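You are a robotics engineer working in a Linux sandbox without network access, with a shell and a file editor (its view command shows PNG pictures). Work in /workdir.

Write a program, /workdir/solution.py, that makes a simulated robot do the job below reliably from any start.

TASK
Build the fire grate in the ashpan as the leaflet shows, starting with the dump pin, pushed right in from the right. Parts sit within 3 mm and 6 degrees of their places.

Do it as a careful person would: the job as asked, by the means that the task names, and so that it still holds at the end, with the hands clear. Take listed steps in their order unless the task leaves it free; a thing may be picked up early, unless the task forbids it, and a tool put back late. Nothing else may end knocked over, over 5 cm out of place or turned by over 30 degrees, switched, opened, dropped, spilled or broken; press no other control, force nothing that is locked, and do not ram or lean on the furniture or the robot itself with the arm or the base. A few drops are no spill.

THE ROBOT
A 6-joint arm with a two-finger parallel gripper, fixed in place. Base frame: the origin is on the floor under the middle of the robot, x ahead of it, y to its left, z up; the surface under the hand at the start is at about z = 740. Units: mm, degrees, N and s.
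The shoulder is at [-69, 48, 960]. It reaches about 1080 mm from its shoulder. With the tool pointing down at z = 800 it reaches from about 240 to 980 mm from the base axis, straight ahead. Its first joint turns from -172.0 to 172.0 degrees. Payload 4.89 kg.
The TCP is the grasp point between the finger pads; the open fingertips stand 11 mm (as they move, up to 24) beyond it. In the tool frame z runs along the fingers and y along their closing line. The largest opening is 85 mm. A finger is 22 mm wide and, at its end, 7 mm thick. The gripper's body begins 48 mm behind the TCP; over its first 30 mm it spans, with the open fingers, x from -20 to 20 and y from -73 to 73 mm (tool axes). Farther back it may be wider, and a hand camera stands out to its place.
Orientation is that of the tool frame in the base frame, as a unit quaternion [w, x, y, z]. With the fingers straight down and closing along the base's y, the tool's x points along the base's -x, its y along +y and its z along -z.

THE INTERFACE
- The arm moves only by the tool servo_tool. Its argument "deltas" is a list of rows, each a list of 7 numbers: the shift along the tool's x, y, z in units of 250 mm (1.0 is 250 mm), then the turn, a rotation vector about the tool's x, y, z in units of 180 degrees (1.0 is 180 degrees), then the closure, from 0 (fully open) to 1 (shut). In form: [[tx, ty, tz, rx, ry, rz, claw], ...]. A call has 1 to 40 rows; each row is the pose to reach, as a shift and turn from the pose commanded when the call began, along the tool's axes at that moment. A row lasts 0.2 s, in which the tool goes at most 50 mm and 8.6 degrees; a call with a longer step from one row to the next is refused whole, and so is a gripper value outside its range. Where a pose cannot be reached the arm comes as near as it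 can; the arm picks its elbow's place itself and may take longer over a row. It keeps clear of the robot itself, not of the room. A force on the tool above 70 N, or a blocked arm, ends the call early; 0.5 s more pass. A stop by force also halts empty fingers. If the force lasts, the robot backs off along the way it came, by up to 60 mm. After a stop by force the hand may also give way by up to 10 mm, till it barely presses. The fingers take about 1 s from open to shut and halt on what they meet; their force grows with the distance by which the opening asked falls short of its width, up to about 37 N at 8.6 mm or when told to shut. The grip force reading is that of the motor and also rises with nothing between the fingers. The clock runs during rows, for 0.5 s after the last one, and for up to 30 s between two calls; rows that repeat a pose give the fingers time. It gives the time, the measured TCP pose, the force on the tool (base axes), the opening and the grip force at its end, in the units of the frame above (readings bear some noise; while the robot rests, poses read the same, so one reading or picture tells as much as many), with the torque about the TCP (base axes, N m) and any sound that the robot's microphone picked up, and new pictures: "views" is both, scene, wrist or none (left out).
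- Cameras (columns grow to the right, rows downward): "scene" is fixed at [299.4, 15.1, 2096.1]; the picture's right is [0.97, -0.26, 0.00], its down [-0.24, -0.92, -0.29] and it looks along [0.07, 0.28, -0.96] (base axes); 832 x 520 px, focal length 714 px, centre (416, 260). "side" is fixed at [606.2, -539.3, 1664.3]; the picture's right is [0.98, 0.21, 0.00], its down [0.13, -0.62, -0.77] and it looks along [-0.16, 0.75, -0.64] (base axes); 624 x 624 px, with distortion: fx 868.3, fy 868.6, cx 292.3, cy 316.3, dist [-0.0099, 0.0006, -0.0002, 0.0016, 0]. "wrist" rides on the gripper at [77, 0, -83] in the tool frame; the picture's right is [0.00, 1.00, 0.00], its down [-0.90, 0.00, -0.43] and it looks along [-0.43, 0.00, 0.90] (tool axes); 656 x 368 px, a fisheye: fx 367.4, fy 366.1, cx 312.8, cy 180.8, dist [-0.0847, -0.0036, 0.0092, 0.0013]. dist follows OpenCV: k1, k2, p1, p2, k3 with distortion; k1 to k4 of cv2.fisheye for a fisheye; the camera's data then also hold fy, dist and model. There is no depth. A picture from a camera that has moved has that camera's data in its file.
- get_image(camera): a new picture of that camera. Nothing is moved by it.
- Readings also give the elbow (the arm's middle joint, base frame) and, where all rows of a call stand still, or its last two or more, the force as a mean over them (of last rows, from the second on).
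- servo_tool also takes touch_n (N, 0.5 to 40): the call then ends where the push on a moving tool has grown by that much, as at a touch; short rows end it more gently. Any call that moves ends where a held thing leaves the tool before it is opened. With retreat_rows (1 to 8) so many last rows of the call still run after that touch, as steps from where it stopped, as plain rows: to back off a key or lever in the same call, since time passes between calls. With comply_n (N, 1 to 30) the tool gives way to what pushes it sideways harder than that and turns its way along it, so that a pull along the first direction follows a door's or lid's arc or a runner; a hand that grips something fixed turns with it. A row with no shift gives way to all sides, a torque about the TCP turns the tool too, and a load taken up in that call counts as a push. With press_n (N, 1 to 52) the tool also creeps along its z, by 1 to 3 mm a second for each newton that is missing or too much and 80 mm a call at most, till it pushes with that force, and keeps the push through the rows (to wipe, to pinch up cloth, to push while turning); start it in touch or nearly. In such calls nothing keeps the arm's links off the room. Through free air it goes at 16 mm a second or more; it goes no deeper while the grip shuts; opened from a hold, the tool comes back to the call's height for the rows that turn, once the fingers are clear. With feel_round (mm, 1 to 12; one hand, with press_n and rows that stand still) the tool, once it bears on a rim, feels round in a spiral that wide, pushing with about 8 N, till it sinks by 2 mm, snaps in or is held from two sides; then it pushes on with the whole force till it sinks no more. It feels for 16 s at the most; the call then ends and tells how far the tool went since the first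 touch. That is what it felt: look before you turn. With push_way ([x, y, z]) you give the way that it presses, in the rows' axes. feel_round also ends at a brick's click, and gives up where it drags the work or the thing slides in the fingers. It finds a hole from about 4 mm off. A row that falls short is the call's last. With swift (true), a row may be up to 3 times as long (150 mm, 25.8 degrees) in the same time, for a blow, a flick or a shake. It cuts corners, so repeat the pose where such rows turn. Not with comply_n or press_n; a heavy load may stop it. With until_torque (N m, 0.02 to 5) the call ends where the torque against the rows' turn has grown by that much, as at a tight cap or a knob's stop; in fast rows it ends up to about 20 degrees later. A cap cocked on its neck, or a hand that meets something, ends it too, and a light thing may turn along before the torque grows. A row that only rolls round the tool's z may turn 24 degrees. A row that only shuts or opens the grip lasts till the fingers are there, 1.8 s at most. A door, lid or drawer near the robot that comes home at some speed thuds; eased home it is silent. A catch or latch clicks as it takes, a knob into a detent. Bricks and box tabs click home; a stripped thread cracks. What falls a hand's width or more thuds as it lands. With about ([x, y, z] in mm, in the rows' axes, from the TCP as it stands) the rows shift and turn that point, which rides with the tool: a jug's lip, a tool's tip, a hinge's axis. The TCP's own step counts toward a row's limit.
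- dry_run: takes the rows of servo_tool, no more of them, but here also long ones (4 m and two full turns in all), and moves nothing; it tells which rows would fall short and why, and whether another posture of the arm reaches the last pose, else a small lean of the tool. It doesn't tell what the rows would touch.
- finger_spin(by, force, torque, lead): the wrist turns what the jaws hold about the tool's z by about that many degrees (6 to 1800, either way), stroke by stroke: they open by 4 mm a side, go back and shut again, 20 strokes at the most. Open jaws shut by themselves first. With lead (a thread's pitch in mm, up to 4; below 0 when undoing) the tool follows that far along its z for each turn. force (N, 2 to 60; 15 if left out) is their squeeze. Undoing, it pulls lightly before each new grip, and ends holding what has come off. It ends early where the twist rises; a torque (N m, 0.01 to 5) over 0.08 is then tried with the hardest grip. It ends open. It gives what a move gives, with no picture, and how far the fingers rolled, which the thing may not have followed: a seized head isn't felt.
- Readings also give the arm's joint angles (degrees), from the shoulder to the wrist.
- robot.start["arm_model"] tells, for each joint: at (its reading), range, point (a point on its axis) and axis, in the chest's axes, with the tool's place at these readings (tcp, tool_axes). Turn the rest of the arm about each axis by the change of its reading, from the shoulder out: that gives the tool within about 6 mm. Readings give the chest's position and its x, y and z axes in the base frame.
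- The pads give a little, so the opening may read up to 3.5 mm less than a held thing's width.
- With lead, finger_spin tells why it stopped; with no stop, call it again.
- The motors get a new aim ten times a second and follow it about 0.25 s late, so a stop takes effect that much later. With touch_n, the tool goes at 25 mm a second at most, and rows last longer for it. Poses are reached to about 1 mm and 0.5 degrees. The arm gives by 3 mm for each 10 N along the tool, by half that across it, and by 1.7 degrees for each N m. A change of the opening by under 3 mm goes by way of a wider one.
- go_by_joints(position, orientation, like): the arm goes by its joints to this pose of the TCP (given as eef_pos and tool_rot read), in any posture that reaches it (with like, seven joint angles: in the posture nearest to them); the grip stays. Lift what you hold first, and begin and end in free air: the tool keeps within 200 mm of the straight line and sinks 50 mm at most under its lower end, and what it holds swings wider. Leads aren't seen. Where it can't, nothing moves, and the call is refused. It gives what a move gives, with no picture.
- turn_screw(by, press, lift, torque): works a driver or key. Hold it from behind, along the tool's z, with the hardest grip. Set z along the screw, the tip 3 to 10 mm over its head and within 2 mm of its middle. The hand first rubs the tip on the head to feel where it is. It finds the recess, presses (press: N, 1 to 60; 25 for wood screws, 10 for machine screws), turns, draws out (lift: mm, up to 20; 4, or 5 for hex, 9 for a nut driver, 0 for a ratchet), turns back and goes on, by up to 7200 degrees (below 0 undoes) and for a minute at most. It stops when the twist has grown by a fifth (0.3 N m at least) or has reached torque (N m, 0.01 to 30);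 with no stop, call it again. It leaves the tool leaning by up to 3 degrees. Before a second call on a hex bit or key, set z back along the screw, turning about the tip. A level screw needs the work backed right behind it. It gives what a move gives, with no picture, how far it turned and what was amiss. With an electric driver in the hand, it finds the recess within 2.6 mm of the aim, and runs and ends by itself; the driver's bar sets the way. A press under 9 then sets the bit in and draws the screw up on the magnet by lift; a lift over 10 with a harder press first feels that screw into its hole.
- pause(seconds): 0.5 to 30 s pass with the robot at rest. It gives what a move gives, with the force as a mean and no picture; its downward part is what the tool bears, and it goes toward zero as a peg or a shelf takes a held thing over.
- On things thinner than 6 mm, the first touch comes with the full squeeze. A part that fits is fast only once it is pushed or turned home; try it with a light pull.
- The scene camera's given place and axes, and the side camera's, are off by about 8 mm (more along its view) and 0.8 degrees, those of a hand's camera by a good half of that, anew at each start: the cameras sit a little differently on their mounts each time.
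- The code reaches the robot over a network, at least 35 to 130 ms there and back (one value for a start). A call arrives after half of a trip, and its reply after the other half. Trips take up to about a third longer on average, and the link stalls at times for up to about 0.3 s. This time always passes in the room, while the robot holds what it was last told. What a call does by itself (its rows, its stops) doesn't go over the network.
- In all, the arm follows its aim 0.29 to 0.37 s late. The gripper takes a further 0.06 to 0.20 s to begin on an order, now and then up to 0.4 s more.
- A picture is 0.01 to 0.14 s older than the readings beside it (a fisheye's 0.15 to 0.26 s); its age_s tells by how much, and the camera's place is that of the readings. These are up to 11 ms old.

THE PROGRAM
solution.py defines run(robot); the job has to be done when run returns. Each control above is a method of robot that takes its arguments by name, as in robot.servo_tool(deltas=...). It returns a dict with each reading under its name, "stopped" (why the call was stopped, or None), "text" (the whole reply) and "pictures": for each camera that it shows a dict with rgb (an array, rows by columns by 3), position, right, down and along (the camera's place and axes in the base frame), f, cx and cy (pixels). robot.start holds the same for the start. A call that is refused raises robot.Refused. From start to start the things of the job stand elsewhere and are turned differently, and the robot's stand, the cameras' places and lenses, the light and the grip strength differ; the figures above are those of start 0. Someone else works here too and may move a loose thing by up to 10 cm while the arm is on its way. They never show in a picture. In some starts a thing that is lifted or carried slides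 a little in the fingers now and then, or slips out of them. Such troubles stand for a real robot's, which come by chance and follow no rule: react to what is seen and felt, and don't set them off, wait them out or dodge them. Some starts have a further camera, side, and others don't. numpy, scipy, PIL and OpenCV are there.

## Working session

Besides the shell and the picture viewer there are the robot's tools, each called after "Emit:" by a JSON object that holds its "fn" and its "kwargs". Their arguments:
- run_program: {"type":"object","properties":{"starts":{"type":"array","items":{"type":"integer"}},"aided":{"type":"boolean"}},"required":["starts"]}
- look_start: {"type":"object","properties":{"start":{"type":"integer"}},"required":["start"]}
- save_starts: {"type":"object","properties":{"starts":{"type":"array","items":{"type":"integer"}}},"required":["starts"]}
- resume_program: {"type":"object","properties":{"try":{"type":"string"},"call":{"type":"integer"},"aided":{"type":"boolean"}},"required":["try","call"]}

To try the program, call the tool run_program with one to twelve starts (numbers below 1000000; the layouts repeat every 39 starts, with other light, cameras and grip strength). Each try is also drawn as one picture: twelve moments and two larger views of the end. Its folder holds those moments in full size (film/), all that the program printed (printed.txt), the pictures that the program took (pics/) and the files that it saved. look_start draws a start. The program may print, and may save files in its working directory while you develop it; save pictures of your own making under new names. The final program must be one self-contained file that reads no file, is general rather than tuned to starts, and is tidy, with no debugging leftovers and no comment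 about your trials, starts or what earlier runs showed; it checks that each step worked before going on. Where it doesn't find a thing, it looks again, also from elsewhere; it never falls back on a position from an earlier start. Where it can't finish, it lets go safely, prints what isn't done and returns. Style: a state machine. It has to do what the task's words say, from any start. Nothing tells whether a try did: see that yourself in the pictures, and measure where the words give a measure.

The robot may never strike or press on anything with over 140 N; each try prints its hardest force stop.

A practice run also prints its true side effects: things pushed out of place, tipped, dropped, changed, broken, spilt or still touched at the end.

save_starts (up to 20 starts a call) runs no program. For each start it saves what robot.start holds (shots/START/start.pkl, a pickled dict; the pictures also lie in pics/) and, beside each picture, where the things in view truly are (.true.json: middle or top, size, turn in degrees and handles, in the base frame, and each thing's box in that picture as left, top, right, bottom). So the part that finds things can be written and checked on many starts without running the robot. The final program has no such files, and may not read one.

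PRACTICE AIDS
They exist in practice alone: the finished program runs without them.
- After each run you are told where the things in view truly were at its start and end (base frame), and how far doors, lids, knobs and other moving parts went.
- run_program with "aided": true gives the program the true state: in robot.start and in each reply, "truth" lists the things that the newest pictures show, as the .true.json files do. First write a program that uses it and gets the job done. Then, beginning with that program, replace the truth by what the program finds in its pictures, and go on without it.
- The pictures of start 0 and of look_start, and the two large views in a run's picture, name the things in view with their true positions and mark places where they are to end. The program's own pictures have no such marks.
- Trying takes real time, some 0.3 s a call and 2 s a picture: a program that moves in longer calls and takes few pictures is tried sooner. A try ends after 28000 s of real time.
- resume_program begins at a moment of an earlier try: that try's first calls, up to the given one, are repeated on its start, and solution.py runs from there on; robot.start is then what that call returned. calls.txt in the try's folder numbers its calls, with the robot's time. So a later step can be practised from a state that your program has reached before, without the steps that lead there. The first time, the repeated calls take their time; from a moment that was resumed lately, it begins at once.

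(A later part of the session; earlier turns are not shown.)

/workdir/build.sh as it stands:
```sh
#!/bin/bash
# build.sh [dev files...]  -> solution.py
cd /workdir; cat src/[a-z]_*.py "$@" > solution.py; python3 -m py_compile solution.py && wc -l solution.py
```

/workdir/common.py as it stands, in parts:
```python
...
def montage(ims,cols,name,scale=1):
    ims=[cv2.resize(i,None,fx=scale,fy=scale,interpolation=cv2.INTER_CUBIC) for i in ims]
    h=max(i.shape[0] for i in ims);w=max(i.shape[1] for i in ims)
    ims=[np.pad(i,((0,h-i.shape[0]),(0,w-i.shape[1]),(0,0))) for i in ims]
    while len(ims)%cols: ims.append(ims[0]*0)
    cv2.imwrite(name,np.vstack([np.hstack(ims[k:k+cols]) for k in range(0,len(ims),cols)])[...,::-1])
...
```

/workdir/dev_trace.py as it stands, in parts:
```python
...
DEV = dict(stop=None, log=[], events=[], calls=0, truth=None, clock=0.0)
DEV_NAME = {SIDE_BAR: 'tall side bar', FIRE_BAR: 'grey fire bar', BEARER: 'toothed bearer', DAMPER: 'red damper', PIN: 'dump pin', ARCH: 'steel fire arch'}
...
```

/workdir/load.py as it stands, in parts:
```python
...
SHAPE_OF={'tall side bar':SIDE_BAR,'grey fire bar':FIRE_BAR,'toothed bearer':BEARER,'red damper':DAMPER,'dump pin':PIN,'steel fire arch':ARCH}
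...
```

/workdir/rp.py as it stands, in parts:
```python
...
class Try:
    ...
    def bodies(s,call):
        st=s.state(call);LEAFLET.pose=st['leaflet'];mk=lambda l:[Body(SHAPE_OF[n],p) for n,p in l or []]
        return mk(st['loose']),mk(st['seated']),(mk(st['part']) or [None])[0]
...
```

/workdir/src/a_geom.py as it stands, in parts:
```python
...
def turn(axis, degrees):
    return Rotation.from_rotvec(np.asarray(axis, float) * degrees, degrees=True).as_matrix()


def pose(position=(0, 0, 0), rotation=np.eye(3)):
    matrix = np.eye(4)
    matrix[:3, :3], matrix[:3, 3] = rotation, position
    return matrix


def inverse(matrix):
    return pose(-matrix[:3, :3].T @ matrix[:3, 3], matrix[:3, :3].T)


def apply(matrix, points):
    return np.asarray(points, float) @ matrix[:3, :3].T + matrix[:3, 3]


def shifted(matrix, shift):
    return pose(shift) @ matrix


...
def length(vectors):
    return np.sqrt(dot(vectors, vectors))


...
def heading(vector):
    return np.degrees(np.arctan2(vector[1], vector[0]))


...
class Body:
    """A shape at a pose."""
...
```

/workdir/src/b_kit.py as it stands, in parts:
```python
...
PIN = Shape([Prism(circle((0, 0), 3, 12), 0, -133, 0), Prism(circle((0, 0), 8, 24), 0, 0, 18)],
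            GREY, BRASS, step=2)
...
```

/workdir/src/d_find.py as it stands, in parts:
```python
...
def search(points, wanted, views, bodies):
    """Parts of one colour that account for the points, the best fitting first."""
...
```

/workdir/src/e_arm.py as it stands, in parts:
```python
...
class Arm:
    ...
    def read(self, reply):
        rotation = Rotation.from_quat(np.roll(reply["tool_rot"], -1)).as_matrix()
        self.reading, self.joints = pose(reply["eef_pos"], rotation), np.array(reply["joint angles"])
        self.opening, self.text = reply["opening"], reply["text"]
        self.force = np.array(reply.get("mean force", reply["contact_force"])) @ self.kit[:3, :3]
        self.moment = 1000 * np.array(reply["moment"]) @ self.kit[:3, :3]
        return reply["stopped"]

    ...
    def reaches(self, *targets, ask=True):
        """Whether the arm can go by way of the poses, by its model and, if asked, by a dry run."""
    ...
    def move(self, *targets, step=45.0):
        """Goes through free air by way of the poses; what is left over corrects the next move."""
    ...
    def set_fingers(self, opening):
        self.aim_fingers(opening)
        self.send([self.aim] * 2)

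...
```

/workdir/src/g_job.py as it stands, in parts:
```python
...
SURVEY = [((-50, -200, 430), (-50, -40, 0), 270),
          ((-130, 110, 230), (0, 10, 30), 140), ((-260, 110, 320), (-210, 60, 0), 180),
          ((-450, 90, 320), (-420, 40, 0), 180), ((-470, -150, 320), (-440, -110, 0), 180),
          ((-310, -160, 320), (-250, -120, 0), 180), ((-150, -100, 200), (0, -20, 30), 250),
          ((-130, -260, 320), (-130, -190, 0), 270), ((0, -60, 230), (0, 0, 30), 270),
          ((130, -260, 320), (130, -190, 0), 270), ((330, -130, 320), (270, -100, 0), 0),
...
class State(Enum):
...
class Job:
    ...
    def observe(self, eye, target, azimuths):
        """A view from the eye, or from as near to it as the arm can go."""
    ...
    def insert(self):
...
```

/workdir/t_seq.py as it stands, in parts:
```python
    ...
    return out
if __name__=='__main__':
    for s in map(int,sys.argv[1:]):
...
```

```bash
cd /workdir && grep -v -e " dry " -e " T set" -e entry runs/021_start145/trace.txt | awk '$1>885' | cut -c1-200 | grep -v -e "CARRY T" -e confirm | head -14; echo; awk '$1>=396 && $1<=465' runs/021_start72/trace.txt | cut -c1-220; echo;  awk '$1>=250 && $1<=380' runs/021_start123/trace.txt | grep -e LOCATE -e inspect -e feel -e CHOOSE | cut -c1-200
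```

```text
927 1043s SURVEY (4 cpu) seated 9 loose 4; bar[-280 -34 29] bar[-193 -35 29] rch[-158 125 21] bar[169 -109 8][0 1 0]
935 1055s inspect grey fire bar q 0.81 [156.1 -103.4 7.8][91 0 63] moved [-0.3 -0.2 -0.2 1.8 -0.2 0.9] T-est [0.1 0.5 0.3] yaw -57 tilt 90
937 1055s LOCATE grip [0 23 14][-90 0 -180] w 28.0 op 42.0 cost 84 out [0 0 0] goal [170 -94.5 25.5][90 0 0] drop 0.0
942 1066s T grasp [0 0.3 21.6] 90 z 31 op 27.8
943 1069s T grasp [-0.2 0.3 22.4] 90 z 55 op 27.8
944 1072s T carry [-0.3 0.1 22.5] 90 z 120 op 27.8
948 1078s feel 6 [169.9 -108 47.8][-180 0 -180] F [0.1 -0.4 -1.8] op 27.8 STOP 
958 1090s inspect grey fire bar q 0.69 [170.1 -94.9 15][57 0 0] moved [0.1 -10.5 0.4 -32.6 0 0] T-est [-0.4 -0.5 0.5] yaw -0 tilt 60
997 1090s LOCATE (3 cpu) grip [-18 21.2 14][90 0 0] w 28.0 op 42.0 cost 87 out [0 0 0] goal [170 -94.5 25.5][90 0 0] drop 0.0
1000 1104s T grasp [17.6 0.2 21.5] 60 z 41 op 27.8
1001 1107s T grasp [18.5 0.2 21.7] 60 z 65 op 27.8
1002 1110s T carry [18.4 0.2 21.4] 93 z 119 op 27.8
1005 1114s feel 6 [152.1 -108.4 47.3][180 0 0] F [-0.4 -0.3 -1.9] op 27.8 STOP 
1013 1122s inspect grey fire bar q 0.67 [169.8 -94.9 14.9][58 0 0] moved [-0.2 -10.6 0.4 -32.3 0 0] T-est [-0.1 -0.5 0.6] yaw -0 tilt 60

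396 555s T insert [-0.9 -0.3 28.4] 1 z 108 op 6.8
397 556s T insert [-0.9 -0.1 28.8] 1 z 109 op 6.8
398 557s T insert [-0.7 -0.2 28.7] 1 z 110 op 6.8
399 558s T insert [-0.8 -0.2 28.6] 0 z 110 op 6.8
400 560s T insert [-0.4 -0.2 29] 0 z 95 op 6.8
401 561s T insert [-0.5 -0.3 29.3] 0 z 108 op 6.8
402 562s T insert [-0.8 0.1 28.7] 0 z 110 op 6.8
403 563s T insert [-0.9 0.5 28.7] 1 z 109 op 6.8
404 564s T insert [-0.8 -0.5 28.7] 1 z 109 op 6.8
405 567s T insert [-0.4 0.3 28.4] 1 z 93 op 6.8
413 573s inspect grey fire bar q 0.76 [17.2 -2.2 45.2][2 6 89] moved [-2.2 1.4 5.2 1.6 6.2 -1.5] T-est [0 1.8 -0.1] yaw -1 tilt 6
413 573s confirm grey fire bar q 0.76 [17.2 -2.2 45.2][2 6 89] moved [-2.2 1.4 5.2 1.6 6.2 -1.5] T-est [0 1.8 -0.1] yaw -1 tilt 6
413 573s SETBACK check the fire bar in notch 6 is not in its place
456 614s SURVEY (2 cpu) seated 8 loose 5; bar[18 0 59] bar[-280 -35 30] bar[-190 -35 29] rch[-211 111 21] bar[-378 -90 14]
456 614s CHOOSE (3 cpu) 
462 628s inspect grey fire bar q 1.01 [-377.8 -90.9 0][0 0 100] moved [-0.4 0.6 0 1.2 0.1 0] T-est [-0.6 0 0] yaw -0 tilt 0
463 628s LOCATE grip [0 0 43][180 0 180] w 7.0 op 21.0 cost 14 out [0 0 0] goal [18.6 0 40][0 0 90] drop 10.0

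259 381s CHOOSE (5 cpu) 
266 399s inspect grey fire bar q 0.94 [-419.9 -79.5 0][0 0 106] moved [0.2 -0.5 0.1 -0.8 0 0.1] T-est [-0.2 -0.4 0] yaw 0 tilt 0
267 399s LOCATE grip [0 0 43][180 0 180] w 7.0 op 21.0 cost 14 out [0 0 0] goal [-18.6 0 40][0 0 90] drop 10.0
288 436s CHOOSE (6 cpu) 
294 446s inspect grey fire bar q 0.92 [-89.4 -23 0][0 0 95] moved [-0.2 0 0.2 0.1 0.1 -0.2] T-est [0.3 0.2 0] yaw -0 tilt 0
295 446s LOCATE (2 cpu) grip [0 0 46][180 0 180] w 7.0 op 21.0 cost 20 out [0 0 0] goal [18.6 0 40][0 0 90] drop 7.0
315 483s CHOOSE (8 cpu) 
322 502s inspect grey fire bar q 0.85 [-3.2 124 3.5][90 0 1] moved [0.3 -0.2 0.1 -0.1 0 0.2] T-est [-0.1 0.2 -0.5] yaw 0 tilt 90
325 502s LOCATE (5 cpu) grip [79.6 23 17][90 0 -40] w 22.0 op 26.0 cost 231 out [0 0 0] goal [-20 -176 3.5][90 0 0] drop 0.0
371 554s CHOOSE (6 cpu) 
377 567s inspect grey fire bar q 0.90 [-7.1 123.9 3.5][90 0 8] moved [0.1 -0.5 -0.2 -0.5 0.2 -0.2] T-est [0.1 0.1 -0.5] yaw 0 tilt 90
```

```bash
cd /workdir && awk '$1>=472 && $1<=600' runs/021_start72/trace.txt | grep -v " T " | cut -c1-220; grep -h "confirm grey" runs/02*/trace.txt runs/019*/trace.txt | awk '{print $0}' | sed 's/.*moved //' | awk -F'T-est' '{print $1}' | tr -d '[]' | awk '{n++; a+=$2; b+=$2*$2; c+=$6*$6; z+=$3} END {print n, a/n, sqrt(b/n), sqrt(c/n), z/n}'; python3 - <<'E'
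import glob,re
# where did slips happen
for f in sorted(glob.glob('/workdir/runs/0[12][0-9]_*/trace.txt')):
    L=open(f).read().split('\n')
    for i,l in enumerate(L):
        if 'left the tool' in l:
            prev=[x for x in L[:i] if 'inspect' in x][-1]
            print(f.split('/')[3],re.search(r'inspect (.*?) q \S+ (\[.*?\])',prev).groups(),re.search(r'move (\[.*?\])',l).group(1),re.search(r'row \d+',l).group(0))
E
```

```text
472 648s feel 15 [-376.9 -91.3 67.9][180 0 -79] F [0.1 0.6 0.2] op 0.1 STOP 
472 648s SETBACK grasp the part is caught, or has slipped out
514 684s SURVEY (3 cpu) seated 8 loose 5; bar[18 1 59] bar[-280 -35 30] bar[-190 -35 28] rch[-211 111 21] bar[-373 -91 3][0 1 0]
514 684s CHOOSE (5 cpu) 
521 705s inspect grey fire bar q 0.86 [17.3 -1.1 45.1][2 6 89] moved [-0.2 0.2 0 0 -0.1 0] T-est [-0.2 0.7 0] yaw -1 tilt 6
522 705s LOCATE (3 cpu) grip [-45 0 46][180 0 0] w 7.0 op 21.0 cost 37 out [0 0 0] goal [18.6 0 40][0 0 90] drop 7.0
530 723s CARRY T-est [-0.3 -0.1 0.2] yaw -0 tilt 2
540 733s confirm grey fire bar q 0.94 [18.6 -0.6 39.8][0 0 90] moved [-0.6 0 -0.2 0.4 -0.1 0.2] T-est [-0.4 -0.4 0.2] yaw -0 tilt 0
547 743s inspect grey fire bar q 0.90 [-386.2 -93.2 3.5][90 0 100] moved [0.2 0.5 0.1 0.6 0.1 -0.1] T-est [-0.3 -0.1 -0.5] yaw 12 tilt 90
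548 743s LOCATE grip [-27 21.2 14][-90 0 -180] w 28.0 op 42.0 cost 92 out [0 0 0] goal [170 -94.5 25.5][90 0 0] drop 0.0
561 767s CARRY T-est [0.1 0.2 -0.3] yaw 5 tilt 90
566 774s feel 6 [143.3 -108.7 46.5][-180 0 -180] F [-0.2 -0.9 0.9] op 28.2 STOP 
574 783s inspect grey fire bar q 0.71 [169.6 -94.9 15.2][57 0 0] moved [-0.4 -10.3 0.4 -32.5 0.2 0] T-est [0 -0.3 0.3] yaw -0 tilt 60
583 783s LOCATE (1 cpu) grip [0 0 38][180 0 180] w 7.0 op 39.0 cost 0 out [0 0 0] goal [100 -270 0][0 0 0] drop 0.0
590 802s CARRY T-est [0.5 -0.6 -1.5] yaw 0 tilt 1
594 807s feel 6 [99.9 -270.7 39.1][180 0 180] F [-0.4 -0.4 -0.3] op 6.5 STOP 
72 0.119444 0.497773 0.251109 -0.309722
012_start22 ('grey fire bar', '[-10.9 84 8.4]') [-1.6 72.1 132.2] row 15
017_start38 ('tall side bar', '[-279.9 -34.7 9.8]') [-187.5 -129 139.5] row 10
017_start43 ('grey fire bar', '[-263.1 -146.7 0.2]') [-97.1 -47.6 130.9] row 12
017_start61 ('grey fire bar', '[-250.2 -34.9 9.6]') [-88.2 -7.9 122.6] row 8
019_start68 ('grey fire bar', '[-406.9 -34.7 0]') [-407.1 -35.2 69] row 2
021_start123 ('grey fire bar', '[-3.2 124 3.5]') [77.8 108.1 27.7] row 2
021_start123 ('grey fire bar', '[-8.6 125 3.5]') [59.4 93.7 122.7] row 5
021_start145 ('grey fire bar', '[2.7 83.5 9.1]') [-220.3 -71.9 139.9] row 9
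021_start145 ('grey fire bar', '[170.8 -160.5 3.5]') [170 -113.8 118.6] row 23
021_start64 ('grey fire bar', '[-431.6 -63.8 0]') [-252.4 -38.4 130.1] row 8
021_start64 ('grey fire bar', '[-418.3 -61.6 0]') [-267.1 -43.8 133.2] row 8
021_start72 ('toothed bearer', '[184.6 74 6.8]') [-29 42.9 128] row 8
021_start77 ('red damper', '[185.3 120.5 5.3]') [66.5 -9.4 168.4] row 9
```

```bash
cd /workdir
cat > v/drops.py <<'E'
SETBACKS=3
def _setup(job):
    rng=np.random.default_rng(int(abs(job.arm.reading[0,3])*10))
    first=rng.choice([0,1,2,4,4,5,6,7,8,9,10,11]);insert=job.insert;n=[0]
    print('first',first)
    overhead=job.overhead
    def ins():
        if len(job.seated)<first: return insert()
        arm,held=job.arm,job.held
        for _ in range(20):
            goal=pose((rng.uniform(-55,55),rng.uniform(-65,65),0),turn(Z,rng.uniform(-90,90)))@shifted(held.goal,-held.goal[:3,3]*(1,1,0))
            if job.part.shape is PIN: goal=goal@pose((60,0,0))
            tool=job.overhead(goal@held.grip,held)
            if arm.reaches(tool): break
        arm.move(tool);arm.set_fingers(40);job.held=None
        job.loose.remove(job.part)
        job.overhead=lambda t,h=None: shifted(overhead(t,h),Z*15)
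        DEV['events'].append(dict(kind='drop',call=DEV['calls'],name=DEV_NAME[job.part.shape],pose=tool@inverse(held.grip)))
        for eye,target,azimuth in SURVEY: job.observe(eye,target,[azimuth])
        job.seated[held.seat]=Body(held.seat.shape,shifted(held.seat.pose,(0,2000,-100)))
        n[0]+=1
        return State.DONE if n[0]>=2 or len(job.seated)==13 else State.CHOOSE
    job.insert=ins
DEV['setup']=_setup
E
./build.sh dev_trace.py v/drops.py
```

```text
1843 solution.py
```

Emit:
{"fn": "run_program", "kwargs": {"starts": [40,42,44,46,48,49,51,53,54], "aided": true}}

```text
start 40: the program ran to its end; ended at 726 s after 512 calls; force stops 0; side effects: none; picture: runs/022_start40/film.png
truly, at the start (base frame, mm): tall side bar middle [665.0, 80.0, 768.0], turned -90.0 degrees; grey fire bar middle [621.0, 216.0, 754.0], turned -92.0 degrees; grey fire bar middle [577.0, 188.0, 754.0], turned 92.0 degrees; grey fire bar middle [649.0, -117.0, 754.0], turned 88.0 degrees; grey fire bar middle [553.0, -85.0, 754.0], turned 82.0 degrees; grey fire bar middle [496.0, -316.0, 754.0], turned -132.0 degrees; grey fire bar middle [503.0, -186.0, 754.0], turned -42.0 degrees; tall side bar middle [665.0, -10.0, 768.0], turned -90.0 degrees; toothed bearer middle [730.0, -385.0, 759.0], turned -90.0 degrees; toothed bearer middle [775.0, -385.0, 759.0], turned -90.0 degrees; red damper middle [814.0, -385.0, 779.0], turned -90.0 degrees; dump pin middle [655.0, -460.0, 746.0], turned 100.0 degrees; steel fire arch middle [769.0, 181.0, 760.0], turned -84.0 degrees; brass hanger nut middle [615.0, -550.0, 745.0], turned -90.0 degrees; brass hanger nut middle [615.0, -600.0, 745.0], turned -90.0 degrees; steel centre nut middle [670.0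, -575.0, 746.0], turned -90.0 degrees
truly, at the end (base frame, mm): tall side bar middle [700.0, -156.0, 798.0], turned -90.0 degrees; grey fire bar middle [701.0, -218.0, 794.0], turned -90.0 degrees; grey fire bar middle [699.0, -181.0, 794.0], turned 90.0 degrees; grey fire bar middle [699.0, -206.0, 794.0], turned 90.0 degrees; grey fire bar middle [699.0, -193.0, 794.0], turned 90.0 degrees; grey fire bar middle [700.0, -168.0, 794.0], turned -90.0 degrees; grey fire bar middle [701.0, -230.0, 794.0], turned -90.0 degrees; tall side bar middle [669.0, -104.0, 750.0], turned -115.0 degrees; toothed bearer middle [655.0, -199.0, 783.0], turned -90.0 degrees; toothed bearer middle [745.0, -199.0, 783.0], turned -90.0 degrees; red damper middle [615.0, -199.0, 781.0], turned -90.0 degrees; dump pin middle [655.0, -207.0, 767.0], turned -90.0 degrees; steel fire arch middle [748.0, -254.0, 796.0], turned -110.0 degrees; fire grate leaflet middle [953.0, -133.0, 873.0], turned -88.0 degrees; brass hanger nut middle [615.0, -550.0, 745.0], turned -90.0 degrees; red clamp block middle [725.0, -575.0, 744.0], turned -97.0 degrees
first 11
seated 13 setbacks 0 clock 725.5

start 42: the program ran to its end; ended at 841 s after 637 calls; force stops 0; side effects: none; picture: runs/022_start42/film.png
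truly, at the start (base frame, mm): tall side bar middle [665.0, 80.0, 768.0], turned -90.0 degrees; grey fire bar middle [742.0, 185.0, 754.0], turned 54.0 degrees; grey fire bar middle [552.0, -55.0, 754.0], turned 7.0 degrees; grey fire bar middle [849.0, 3.0, 754.0], turned 2.0 degrees; grey fire bar middle [665.0, 20.0, 764.0], turned -90.0 degrees; grey fire bar middle [515.0, -250.0, 754.0], turned 45.0 degrees; grey fire bar middle [740.0, -284.0, 754.0], turned -93.0 degrees; tall side bar middle [665.0, -10.0, 768.0], turned -90.0 degrees; toothed bearer middle [730.0, -385.0, 759.0], turned -90.0 degrees; toothed bearer middle [775.0, -385.0, 759.0], turned -90.0 degrees; red damper middle [814.0, -385.0, 779.0], turned -90.0 degrees; dump pin middle [638.0, -459.0, 746.0], turned -132.0 degrees; steel fire arch middle [784.0, 31.0, 760.0], turned 99.0 degrees
truly, at the end (base frame, mm): tall side bar middle [689.0, -97.0, 779.0], turned 90.0 degrees; grey fire bar middle [700.0, -206.0, 794.0], turned 90.0 degrees; grey fire bar middle [701.0, -181.0, 794.0], turned 90.0 degrees; grey fire bar middle [699.0, -219.0, 794.0], turned -90.0 degrees; grey fire bar middle [701.0, -168.0, 794.0], turned -90.0 degrees; grey fire bar middle [700.0, -231.0, 794.0], turned 90.0 degrees; grey fire bar middle [701.0, -193.0, 794.0], turned -90.0 degrees; tall side bar middle [675.0, -318.0, 748.0], turned -98.0 degrees; toothed bearer middle [655.0, -200.0, 783.0], turned -90.0 degrees; toothed bearer middle [745.0, -200.0, 783.0], turned -90.0 degrees; red damper middle [615.0, -199.0, 781.0], turned -90.0 degrees; dump pin middle [655.0, -207.0, 767.0], turned -90.0 degrees; steel fire arch middle [784.0, 31.0, 760.0], turned 99.0 degrees; fire grate leaflet middle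 [981.0, -239.0, 873.0], turned -90.0 degrees; red spring buckle middle [790.0, -575.0, 765.0], turned -84.0 degrees; red clamp block middle [725.0, -575.0, 744.0], turned -97.0 degrees
first 10
CHOOSE: no part was found for the dump pin
CHECK: the back bearer is not in its place
seated 12 setbacks 2 clock 840.7

start 44: the program ran to its end; ended at 436 s after 319 calls; force stops 0; side effects: none; picture: runs/022_start44/film.png
truly, at the start (base frame, mm): tall side bar middle [237.0, 633.0, 768.0], turned -45.0 degrees; grey fire bar middle [194.0, 675.0, 764.0], turned -45.0 degrees; grey fire bar middle [197.0, 744.0, 754.0], turned -27.0 degrees; grey fire bar middle [345.0, 356.0, 754.0], turned -158.0 degrees; grey fire bar middle [279.0, 590.0, 764.0], turned -45.0 degrees; grey fire bar middle [331.0, 737.0, 754.0], turned -83.0 degrees; grey fire bar middle [377.0, 494.0, 754.0], turned -46.0 degrees; tall side bar middle [301.0, 569.0, 768.0], turned -45.0 degrees; toothed bearer middle [612.0, 350.0, 759.0], turned -45.0 degrees; toothed bearer middle [643.0, 382.0, 759.0], turned -45.0 degrees; red damper middle [671.0, 410.0, 779.0], turned -45.0 degrees; dump pin middle [437.0, 187.0, 746.0], turned 32.0 degrees; steel fire arch middle [469.0, 635.0, 760.0], turned -49.0 degrees
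truly, at the end (base frame, mm): tall side bar middle [237.0, 633.0, 768.0], turned -45.0 degrees; grey fire bar middle [438.0, 482.0, 794.0], turned -45.0 degrees; grey fire bar middle [490.0, 435.0, 805.0], turned 135.0 degrees; grey fire bar middle [456.0, 465.0, 794.0], turned -45.0 degrees; grey fire bar middle [279.0, 590.0, 764.0], turned -45.0 degrees; grey fire bar middle [478.0, 451.0, 784.0], turned -135.0 degrees; grey fire bar middle [377.0, 494.0, 754.0], turned -46.0 degrees; tall side bar middle [301.0, 569.0, 768.0], turned -45.0 degrees; toothed bearer middle [427.0, 428.0, 783.0], turned -45.0 degrees; toothed bearer middle [491.0, 492.0, 783.0], turned -45.0 degrees; red damper middle [399.0, 400.0, 781.0], turned -45.0 degrees; dump pin middle [432.0, 423.0, 767.0], turned -45.0 degrees; steel fire arch middle [469.0, 635.0, 760.0], turned -49.0 degrees; fire grate leaflet middle [639.0, 675.0, 873.0], turned -43.0 degrees; red spring buckle middle [788.0, 258.0, 765.0], turned -39.0 degrees; red clamp block middle [742.0, 212.0, 744.0], turned -52.0 degrees
first 6
seated 8 setbacks 0 clock 436.2

start 46: the program ran to its end; ended at 735 s after 524 calls; force stops 0; side effects: none; picture: runs/022_start46/film.png
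truly, at the start (base frame, mm): tall side bar middle [414.0, 598.0, 768.0], turned -45.0 degrees; grey fire bar middle [371.0, 640.0, 764.0], turned -45.0 degrees; grey fire bar middle [349.0, 711.0, 754.0], turned -54.0 degrees; grey fire bar middle [433.0, 736.0, 754.0], turned 134.0 degrees; grey fire bar middle [456.0, 555.0, 764.0], turned -45.0 degrees; grey fire bar middle [546.0, 262.0, 754.0], turned -124.0 degrees; grey fire bar middle [478.0, 372.0, 755.0], turned -64.0 degrees; tall side bar middle [477.0, 534.0, 768.0], turned -45.0 degrees; toothed bearer middle [788.0, 315.0, 759.0], turned -45.0 degrees; toothed bearer middle [820.0, 346.0, 759.0], turned -45.0 degrees; red damper middle [848.0, 374.0, 779.0], turned -45.0 degrees; dump pin middle [771.0, 181.0, 746.0], turned -146.0 degrees; steel fire arch middle [568.0, 653.0, 760.0], turned -24.0 degrees
truly, at the end (base frame, mm): tall side bar middle [740.0, 503.0, 748.0], turned -119.0 degrees; grey fire bar middle [614.0, 446.0, 794.0], turned -45.0 degrees; grey fire bar middle [649.0, 410.0, 794.0], turned -45.0 degrees; grey fire bar middle [623.0, 437.0, 794.0], turned 135.0 degrees; grey fire bar middle [632.0, 428.0, 794.0], turned -45.0 degrees; grey fire bar middle [658.0, 402.0, 794.0], turned -45.0 degrees; grey fire bar middle [626.0, 441.0, 822.0], turned -116.0 degrees; tall side bar middle [477.0, 534.0, 768.0], turned -45.0 degrees; toothed bearer middle [605.0, 392.0, 783.0], turned -45.0 degrees; toothed bearer middle [668.0, 456.0, 783.0], turned -45.0 degrees; red damper middle [576.0, 364.0, 781.0], turned -45.0 degrees; dump pin middle [609.0, 388.0, 767.0], turned -45.0 degrees; steel fire arch middle [568.0, 653.0, 760.0], turned -24.0 degrees; fire grate leaflet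 middle [833.0, 621.0, 873.0], turned -45.0 degrees; red spring buckle middle [965.0, 223.0, 765.0], turned -39.0 degrees; red clamp block middle [919.0, 177.0, 744.0], turned -52.0 degrees
first 9
GRASP: the part is caught, or has slipped out
seated 11 setbacks 1 clock 735.3

start 48: the program ran to its end; ended at 813 s after 555 calls; force stops 0; side effects: none; picture: runs/022_start48/film.png
truly, at the start (base frame, mm): tall side bar middle [343.0, 598.0, 768.0], turned -45.0 degrees; grey fire bar middle [446.0, 735.0, 754.0], turned -25.0 degrees; grey fire bar middle [297.0, 686.0, 754.0], turned 132.0 degrees; grey fire bar middle [364.0, 576.0, 764.0], turned -45.0 degrees; grey fire bar middle [509.0, 590.0, 754.0], turned 42.0 degrees; grey fire bar middle [389.0, 354.0, 754.0], turned -141.0 degrees; grey fire bar middle [449.0, 491.0, 764.0], turned -45.0 degrees; tall side bar middle [407.0, 534.0, 768.0], turned -45.0 degrees; toothed bearer middle [718.0, 315.0, 759.0], turned -45.0 degrees; toothed bearer middle [750.0, 346.0, 759.0], turned -45.0 degrees; red damper middle [777.0, 374.0, 779.0], turned -45.0 degrees; dump pin middle [593.0, 253.0, 748.0], turned 30.0 degrees; steel fire arch middle [267.0, 751.0, 760.0], turned -128.0 degrees
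truly, at the end (base frame, mm): tall side bar middle [536.0, 455.0, 798.0], turned -45.0 degrees; grey fire bar middle [580.0, 411.0, 794.0], turned -45.0 degrees; grey fire bar middle [553.0, 438.0, 794.0], turned 135.0 degrees; grey fire bar middle [544.0, 446.0, 794.0], turned -45.0 degrees; grey fire bar middle [570.0, 419.0, 794.0], turned -45.0 degrees; grey fire bar middle [589.0, 403.0, 794.0], turned 135.0 degrees; grey fire bar middle [562.0, 429.0, 794.0], turned -45.0 degrees; tall side bar middle [586.0, 314.0, 749.0], turned 135.0 degrees; toothed bearer middle [535.0, 392.0, 783.0], turned -45.0 degrees; toothed bearer middle [598.0, 456.0, 783.0], turned -45.0 degrees; red damper middle [506.0, 363.0, 781.0], turned -45.0 degrees; dump pin middle [538.0, 388.0, 767.0], turned -45.0 degrees; steel fire arch middle [487.0, 412.0, 796.0], turned 147.0 degrees; fire grate leaflet middle [761.0, 593.0, 873.0], turned -44.0 degrees; brass hanger nut middle [753.0, 117.0, 745.0], turned -45.0 degrees; red clamp block middle [849.0, 177.0, 744.0], turned -52.0 degrees
first 11
CHECK: the back bearer is not in its place
seated 13 setbacks 1 clock 812.5

start 49: the program ran to its end; ended at 435 s after 333 calls; force stops 0; side effects: none; picture: runs/022_start49/film.png
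truly, at the start (base frame, mm): tall side bar middle [272.0, 598.0, 768.0], turned -45.0 degrees; grey fire bar middle [209.0, 508.0, 754.0], turned -152.0 degrees; grey fire bar middle [189.0, 674.0, 754.0], turned 157.0 degrees; grey fire bar middle [293.0, 576.0, 764.0], turned -45.0 degrees; grey fire bar middle [287.0, 410.0, 754.0], turned -47.0 degrees; grey fire bar middle [404.0, 328.0, 755.0], turned -95.0 degrees; grey fire bar middle [560.0, 527.0, 754.0], turned -106.0 degrees; tall side bar middle [336.0, 534.0, 768.0], turned -45.0 degrees; toothed bearer middle [647.0, 315.0, 759.0], turned -45.0 degrees; toothed bearer middle [679.0, 346.0, 759.0], turned -45.0 degrees; red damper middle [707.0, 374.0, 779.0], turned -45.0 degrees; dump pin middle [570.0, 165.0, 748.0], turned 116.0 degrees; steel fire arch middle [456.0, 766.0, 760.0], turned -156.0 degrees; brass hanger nut middle [682.0, 117.0, 745.0], turned -45.0 degrees; brass hanger nut middle [718.0, 81.0, 745.0], turned -45.0 degrees; steel centre nut middle [739.0, 138.0, 746.0], turned -45.0 degrees
truly, at the end (base frame, mm): tall side bar middle [272.0, 598.0, 768.0], turned -45.0 degrees; grey fire bar middle [209.0, 508.0, 754.0], turned -152.0 degrees; grey fire bar middle [189.0, 674.0, 754.0], turned 157.0 degrees; grey fire bar middle [473.0, 448.0, 798.0], turned -45.0 degrees; grey fire bar middle [287.0, 410.0, 754.0], turned -47.0 degrees; grey fire bar middle [404.0, 328.0, 755.0], turned -95.0 degrees; grey fire bar middle [560.0, 527.0, 754.0], turned -106.0 degrees; tall side bar middle [336.0, 534.0, 768.0], turned -45.0 degrees; toothed bearer middle [464.0, 392.0, 795.0], turned -45.0 degrees; toothed bearer middle [526.0, 457.0, 783.0], turned -45.0 degrees; red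 damper middle [434.0, 365.0, 781.0], turned -45.0 degrees; dump pin middle [468.0, 388.0, 767.0], turned -45.0 degrees; steel fire arch middle [456.0, 766.0, 760.0], turned -156.0 degrees; fire grate leaflet middle [696.0, 622.0, 873.0], turned -46.0 degrees; brass hanger nut middle [682.0, 117.0, 745.0], turned -45.0 degrees; steel centre nut middle [739.0, 138.0, 746.0], turned -45.0 degrees
first 11
CARRY: the part has slipped out
CHECK: the front bearer is not in its place
CHECK: the fire bar in notch 2 is not in its place
Not done: the fire bar in notch 2 is not in its place.
Not done: the fire bar in notch 4 is not in its place.
Not done: the fire bar in notch 7 is not in its place.
Not done: the fire bar in notch 3 is not in its place.
Not done: the fire bar in notch 6 is not in its place.
Not done: the fire bar in notch 5 is not in its place.
Not done: the left side bar is not in its place.
Not done: the right side bar is not in its place.
Not done: the fire arch is not in its place.
seated 4 setbacks 3 clock 435.2

start 51: the program ran to its end; ended at 909 s after 615 calls; force stops 0; side effects: none; picture: runs/022_start51/film.png
truly, at the start (base frame, mm): tall side bar middle [715.0, 130.0, 768.0], turned -90.0 degrees; grey fire bar middle [698.0, 254.0, 754.0], turned -85.0 degrees; grey fire bar middle [715.0, 160.0, 764.0], turned -90.0 degrees; grey fire bar middle [715.0, 100.0, 764.0], turned -90.0 degrees; grey fire bar middle [614.0, -11.0, 754.0], turned -180.0 degrees; grey fire bar middle [839.0, -3.0, 754.0], turned -3.0 degrees; grey fire bar middle [865.0, -185.0, 754.0], turned -171.0 degrees; tall side bar middle [715.0, 40.0, 768.0], turned -90.0 degrees; toothed bearer middle [780.0, -335.0, 759.0], turned -90.0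 degrees; toothed bearer middle [825.0, -335.0, 759.0], turned -90.0 degrees; red damper middle [864.0, -335.0, 779.0], turned -90.0 degrees; dump pin middle [696.0, -293.0, 748.0], turned -131.0 degrees; steel fire arch middle [866.0, 191.0, 760.0], turned -70.0 degrees
truly, at the end (base frame, mm): tall side bar middle [671.0, -328.0, 748.0], turned 0.0 degrees; grey fire bar middle [750.0, -132.0, 794.0], turned -90.0 degrees; grey fire bar middle [750.0, -119.0, 794.0], turned -90.0 degrees; grey fire bar middle [751.0, -144.0, 794.0], turned -90.0 degrees; grey fire bar middle [773.0, -194.0, 793.0], turned 90.0 degrees; grey fire bar middle [749.0, -182.0, 794.0], turned -91.0 degrees; grey fire bar middle [750.0, -169.0, 794.0], turned 90.0 degrees; tall side bar middle [715.0, 40.0, 768.0], turned -90.0 degrees; toothed bearer middle [705.0, -150.0, 783.0], turned -90.0 degrees; toothed bearer middle [795.0, -151.0, 783.0], turned -90.0 degrees; red damper middle [665.0, -150.0, 781.0], turned -90.0 degrees; dump pin middle [705.0, -157.0, 767.0], turned -90.0 degrees; steel fire arch middle [866.0, 191.0, 760.0], turned -70.0 degrees; fire grate leaflet middle [1009.0, -196.0, 873.0], turned -90.0 degrees; brass hanger nut middle [665.0, -500.0, 745.0], turned -90.0 degrees; red clamp block middle [775.0, -525.0, 744.0], turned -97.0 degrees
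first 9
CARRY: the part has slipped out
SET_DOWN: the part has slipped out
seated 11 setbacks 2 clock 908.8

start 53: the program ran to its end; ended at 592 s after 435 calls; force stops 0; side effects: none; picture: runs/022_start53/film.png
truly, at the start (base frame, mm): tall side bar middle [378.0, 633.0, 768.0], turned -45.0 degrees; grey fire bar middle [310.0, 766.0, 754.0], turned -143.0 degrees; grey fire bar middle [260.0, 682.0, 754.0], turned -104.0 degrees; grey fire bar middle [400.0, 612.0, 764.0], turned -45.0 degrees; grey fire bar middle [532.0, 320.0, 754.0], turned 102.0 degrees; grey fire bar middle [580.0, 569.0, 754.0], turned -52.0 degrees; grey fire bar middle [356.0, 484.0, 754.0], turned 26.0 degrees; tall side bar middle [442.0, 569.0, 768.0], turned -45.0 degrees; toothed bearer middle [753.0, 350.0, 759.0], turned -45.0 degrees; toothed bearer middle [785.0, 382.0, 759.0], turned -45.0 degrees; red damper middle [813.0, 410.0, 779.0], turned -45.0 degrees; dump pin middle [713.0, 238.0, 746.0], turned -38.0 degrees; steel fire arch middle [486.0, 791.0, 760.0], turned -105.0 degrees
truly, at the end (base frame, mm): tall side bar middle [378.0, 633.0, 768.0], turned -45.0 degrees; grey fire bar middle [649.0, 466.0, 822.0], turned 77.0 degrees; grey fire bar middle [622.0, 438.0, 794.0], turned 135.0 degrees; grey fire bar middle [578.0, 481.0, 794.0], turned -45.0 degrees; grey fire bar middle [587.0, 473.0, 794.0], turned 135.0 degrees; grey fire bar middle [580.0, 569.0, 754.0], turned -52.0 degrees; grey fire bar middle [596.0, 464.0, 794.0], turned -45.0 degrees; tall side bar middle [442.0, 569.0, 768.0], turned -45.0 degrees; toothed bearer middle [569.0, 428.0, 783.0], turned -45.0 degrees; toothed bearer middle [633.0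, 492.0, 783.0], turned -45.0 degrees; red damper middle [542.0, 399.0, 781.0], turned -45.0 degrees; dump pin middle [574.0, 423.0, 767.0], turned -45.0 degrees; steel fire arch middle [486.0, 791.0, 760.0], turned -105.0 degrees; fire grate leaflet middle [804.0, 652.0, 873.0], turned -47.0 degrees; red spring buckle middle [930.0, 258.0, 765.0], turned -39.0 degrees; red clamp block middle [884.0, 212.0, 744.0], turned -52.0 degrees
first 7
CHECK: the back bearer is not in its place
seated 9 setbacks 1 clock 591.9

start 54: the program ran to its end; ended at 791 s after 566 calls; force stops 0; side effects: none; picture: runs/022_start54/film.png
truly, at the start (base frame, mm): tall side bar middle [272.0, 598.0, 768.0], turned -45.0 degrees; grey fire bar middle [230.0, 640.0, 764.0], turned -45.0 degrees; grey fire bar middle [251.0, 619.0, 764.0], turned -45.0 degrees; grey fire bar middle [330.0, 326.0, 754.0], turned -41.0 degrees; grey fire bar middle [221.0, 693.0, 754.0], turned -38.0 degrees; grey fire bar middle [437.0, 515.0, 755.0], turned -20.0 degrees; grey fire bar middle [339.0, 393.0, 754.0], turned -51.0 degrees; tall side bar middle [336.0, 534.0, 768.0], turned -45.0 degrees; toothed bearer middle [647.0, 315.0, 759.0], turned -45.0 degrees; toothed bearer middle [679.0, 346.0, 759.0], turned -45.0 degrees; red damper middle [707.0, 374.0, 779.0], turned -45.0 degrees; dump pin middle [546.0, 128.0, 746.0], turned -172.0 degrees; steel fire arch middle [413.0, 670.0, 760.0], turned -77.0 degrees; brass hanger nut middle [682.0, 117.0, 745.0], turned -45.0 degrees; brass hanger nut middle [718.0, 81.0, 745.0], turned -45.0 degrees; steel centre nut middle [739.0, 138.0, 746.0], turned -45.0 degrees
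truly, at the end (base frame, mm): tall side bar middle [463.0, 454.0, 798.0], turned -45.0 degrees; grey fire bar middle [473.0, 446.0, 794.0], turned -45.0 degrees; grey fire bar middle [491.0, 430.0, 794.0], turned -45.0 degrees; grey fire bar middle [516.0, 402.0, 794.0], turned -45.0 degrees; grey fire bar middle [482.0, 438.0, 794.0], turned -45.0 degrees; grey fire bar middle [499.0, 420.0, 794.0], turned -45.0 degrees; grey fire bar middle [508.0, 412.0, 794.0], turned -45.0 degrees; tall side bar middle [524.0, 449.0, 815.0], turned -46.0 degrees; toothed bearer middle [463.0, 392.0, 783.0], turned -45.0 degrees; toothed bearer middle [526.0, 456.0, 783.0], turned -45.0 degrees; red damper middle [434.0, 364.0, 781.0], turned -45.0 degrees; dump pin middle [468.0, 388.0, 767.0], turned -45.0 degrees; steel fire arch middle [502.0, 460.0, 823.0], turned -116.0 degrees; fire grate leaflet middle [692.0, 621.0, 873.0], turned -45.0 degrees; red spring buckle middle [824.0, 223.0, 765.0], turned -39.0 degrees; red clamp block middle [778.0, 177.0, 744.0], turned -52.0 degrees
first 11
CHECK: the front bearer is not in its place
seated 13 setbacks 1 clock 791.0
```

```bash
cd /workdir; for s in 42 48 53 54 49; do echo == $s; grep -B9 -A1 "SETBACK check the .* bearer" runs/022_start$s/trace.txt | grep -v inspect | cut -c1-170 | tail -8; done; grep SURVEY runs/022_start42/trace.txt | head -2 | cut -c1-330
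```

```text
== 42
179 255s CHOOSE (1 cpu) 
186 261s LOCATE (1 cpu) grip [-30 0 37][180 0 0] w 6.0 op 20.0 cost 16 out [0 0 0] goal [0 45 30][0 0 0] drop 0.0
198 283s CARRY T-est [-0.1 0.4 0.1] yaw -0 tilt 1
205 292s entry [-1.2 -0.9 3.2] [0 -160 10] 
206 295s feel 12 [-29.7 45.4 75.3][180 -1 0] F [1.2 0.6 -0.2] op 5.9 STOP 
214 302s confirm toothed bearer q 0.27 [-0.3 45.1 31.5][0 2 0] moved [-0.3 0.1 1.5 -0.1 1.5 0.2] T-est [1.2 -0.3 13.5] yaw -0 tilt 12
214 302s SETBACK check the back bearer is not in its place
256 340s SURVEY (3 cpu) seated 2 loose 11; rer[0 45 55] bar[-280 -35 29] bar[-190 -35 29] bar[-220 -35 25] per[185 115 38] bar[300 -231 13] bar[50 -186 13] rch[-231 85 21
== 48
102 159s CHOOSE (1 cpu) 
109 165s LOCATE (1 cpu) grip [-30 0 37][180 0 0] w 6.0 op 20.0 cost 16 out [0 0 0] goal [0 45 30][0 0 0] drop 0.0
116 182s CARRY T-est [0.2 0.6 -0.4] yaw -0 tilt 0
119 187s entry [-1.9 -0.5 1.6] [-7 -191 -40] 
120 189s feel 12 [-29.2 44.7 74.7][-180 -1 0] F [-0.3 -0.1 0.6] op 6.3 STOP 
128 197s confirm toothed bearer q 0.31 [-0.8 44.8 30.4][-1 1 0] moved [-0.8 -0.2 0.4 -0.5 0.8 0.1] T-est [1.5 -0.4 14.6] yaw -0 tilt 13
128 197s SETBACK check the back bearer is not in its place
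170 238s SURVEY (3 cpu) seated 2 loose 11; rer[0 44 56] bar[-280 -35 29] bar[-190 -35 28] bar[-250 -35 23] bar[-130 -35 23] per[185 115 39] bar[-75 -176 14] bar[-375 -5 1
== 53
101 152s CHOOSE (1 cpu) 
110 163s LOCATE (1 cpu) grip [30 0 37][180 0 180] w 6.0 op 20.0 cost 16 out [0 0 0] goal [0 45 30][0 0 0] drop 0.0
115 177s CARRY T-est [-0.7 0.2 -0.4] yaw -0 tilt 0
121 186s entry [1.8 1.9 3.7] [7 78 -10] 
122 188s feel 12 [30.5 44.8 76.8][180 0 180] F [0.7 0.4 -0.5] op 6.3 STOP 
131 200s confirm toothed bearer q 0.78 [-1.3 44.6 42][0 6 0] moved [-1.3 -0.4 12 0.2 6.2 0.1] T-est [0.4 0.2 1] yaw -0 tilt 6
131 200s SETBACK check the back bearer is not in its place
173 239s SURVEY (3 cpu) seated 2 loose 11; rer[0 45 56] bar[-280 -35 29] bar[-190 -35 29] bar[-250 -35 25] per[185 115 39] bar[-190 -156 14] rch[-316 153 21] bar[-398 -84
== 54
78 118s LOCATE grip [6 0 31][180 0 180] w 6.0 op 20.0 cost 2 out [0 0 0] goal [0 -45 30][0 0 0] drop 0.0
88 137s CARRY T-est [0.3 0 -1.1] yaw 0 tilt 0
94 146s entry [1.1 -1.7 4.4] [28 226 30] CAUGHT -1
100 154s entry [-0.3 -2.3 4.1] [-113 -71 -30] 
101 156s feel 12 [7.1 -44.7 71.9][-180 0 180] F [1.1 -0.6 1.2] op 6.1 STOP 
109 163s confirm toothed bearer q 0.76 [1.4 -45 40.7][0 -6 0] moved [1.4 0 10.7 -0.1 -6.2 0.1] T-est [-0.5 0.4 0.3] yaw -0 tilt 6
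109 163s SETBACK check the front bearer is not in its place
151 202s SURVEY (3 cpu) seated 1 loose 12; rer[0 -45 54] bar[-280 -35 29] bar[-190 -35 29] bar[-340 -35 25] bar[-310 -35 25] per[185 115 39] rer[185 76 19] bar[-47 -186 1
== 49
178 234s entry [0.8 0.8 0.5] [50 35 -50] 
179 236s feel 12 [7 -45.5 75.3][180 0 180] F [0.1 -0.3 -0.4] op 6.1 STOP 
184 242s feel 12 [6.5 -43.5 84.9][-180 0 -180] F [1.2 -5.3 0.3] op 6.1 
184 242s entry [0.8 -5.1 1.5] [-148 78 340] 
185 244s feel 12 [6.9 -44.1 75.1][-179 0 180] F [-1.3 -2.9 0.7] op 6.1 STOP 
193 251s confirm toothed bearer q 0.57 [1.1 -46.5 40.4][-1 -6 -1] moved [1.1 -1.5 10.4 -1 -5.9 -1.5] T-est [0.6 2.3 3.7] yaw 1 tilt 10
193 251s SETBACK check the front bearer is not in its place
235 288s SURVEY (2 cpu) seated 2 loose 11; bar[-280 -35 29] bar[-190 -35 29] bar[-250 -35 24] per[186 115 40] rer[186 76 20] bar[4 -133 14] bar[-26 119 13] bar[-262 -143 
40 34s SURVEY (31 cpu) seated 0 loose 12; bar[-280 -35 29] bar[-190 -35 29] bar[-220 -35 24] per[185 115 39] rer[185 75 19] rer[185 30 19] bar[84 40 14] bar[50 -185 14] rch[-231 84 21] bar[-145 -148 14] bar[-202 149 14] bar[-385 42 14]
82 103s SURVEY (4 cpu) seated 0 loose 13; bar[-280 -35 29] bar[-190 -35 29] bar[-220 -35 25] per[185 115 39] rer[185 75 19] rer[185 30 19] bar[84 40 14] bar[50 -186 14] rch[-231 84 21] bar[-146 -149 14] bar[-203 149 14] bar[-385 42 13] pin[257 -61 6]
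```

```bash
cd /workdir && cat > drops.py <<'E'
from rp import *
CASES=[(s,k) for s in (40,42,44,46,48,51,53,54) for k in (0,1)]
def case(s,k,run='022'):
    T=Try(f'{run}_start{s}');d=[e for e in T.ev if e['kind']=='drop'][k];i=T.ev.index(d) if 0 else [j for j,e in enumerate(T.ev) if e is d][0]
    nxt=[e['call'] for e in T.ev[i+1:] if e['kind']=='state'];end=nxt[0] if nxt else 9999
    views=T.views(d['call'],end);loose,seated,part=T.bodies(d['call'])
    loose=[b for b in loose if not np.allclose(b.pose,part.pose)];seated=[b for b in seated if b.pose[1,3]<1000]
    known=loose+seated
    ts=[(apply(inverse(T.kit),t['centre']),t) for v in views for t in v.e['truth'] if t['name']==d['name']]
    ts={tuple(c.round()):t for c,t in ts if all(length(b.middle-c)>4 for b in known)}
    return views,known,SHAPE_OF[d['name']],[(np.array(c),round(t['yaw']-heading(T.kit[:,0])),t['tilt']) for c,t in ts.items()]
if __name__=='__main__':
    ims=[]
    for s,k in CASES:
        views,known,shape,ts=case(s,k);print(s,k,len(views),len(known),[n for n,x in SHAPE_OF.items() if x is shape],ts)
        if k:
            for v in (views[6],views[-1]): ims.append((255*(v.image/255)**.75).astype(np.uint8)[:,90:570])
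    montage(ims,4,'o.png',1)
E
python3 drops.py
```

```text
40 0 13 12 ['tall side bar'] [(array([-96., -31.,  10.]), -25, 88)]
40 1 13 11 ['steel fire arch'] [(array([54., 48., 56.]), -20, 34)]
42 0 13 12 ['tall side bar'] [(array([-20., -10.,  86.]), -48, 0)]
42 1 13 11 ['tall side bar'] [(array([-103.,  -11.,   39.]), 180, 104), (array([118., -25.,   8.]), -8, 78)]
44 0 13 12 ['grey fire bar'] [(array([19.,  7., 44.]), -90, 91)]
44 1 13 11 ['grey fire bar'] [(array([39.,  4., 65.]), 180, 96), (array([19.,  7., 44.]), -90, 91)]
46 0 13 12 ['grey fire bar'] [(array([-23.,   4.,  82.]), -70, 0)]
46 1 13 11 ['tall side bar'] [(array([ 18., 129.,   8.]), -74, 93)]
48 0 13 12 ['tall side bar'] [(array([ 92., -64.,   9.]), 180, 96)]
48 1 13 11 ['steel fire arch'] [(array([-47., -64.,  56.]), 192, 34)]
51 0 13 12 ['grey fire bar'] [(array([19., 45., 71.]), 74, 90)]
51 1 13 11 ['tall side bar'] [(array([178., -79.,   8.]), 90, 90)]
53 0 13 12 ['grey fire bar'] [(array([-19.,  -0.,  54.]), 180, 0)]
53 1 13 11 ['grey fire bar'] [(array([29., 38., 82.]), 122, 0), (array([-19.,  -0.,  54.]), 180, 0)]
54 0 13 12 ['tall side bar'] [(array([18., 23., 86.]), -35, 0)]
54 1 13 11 ['steel fire arch'] [(array([-20.,  30.,  83.]), -71, 6)]
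```

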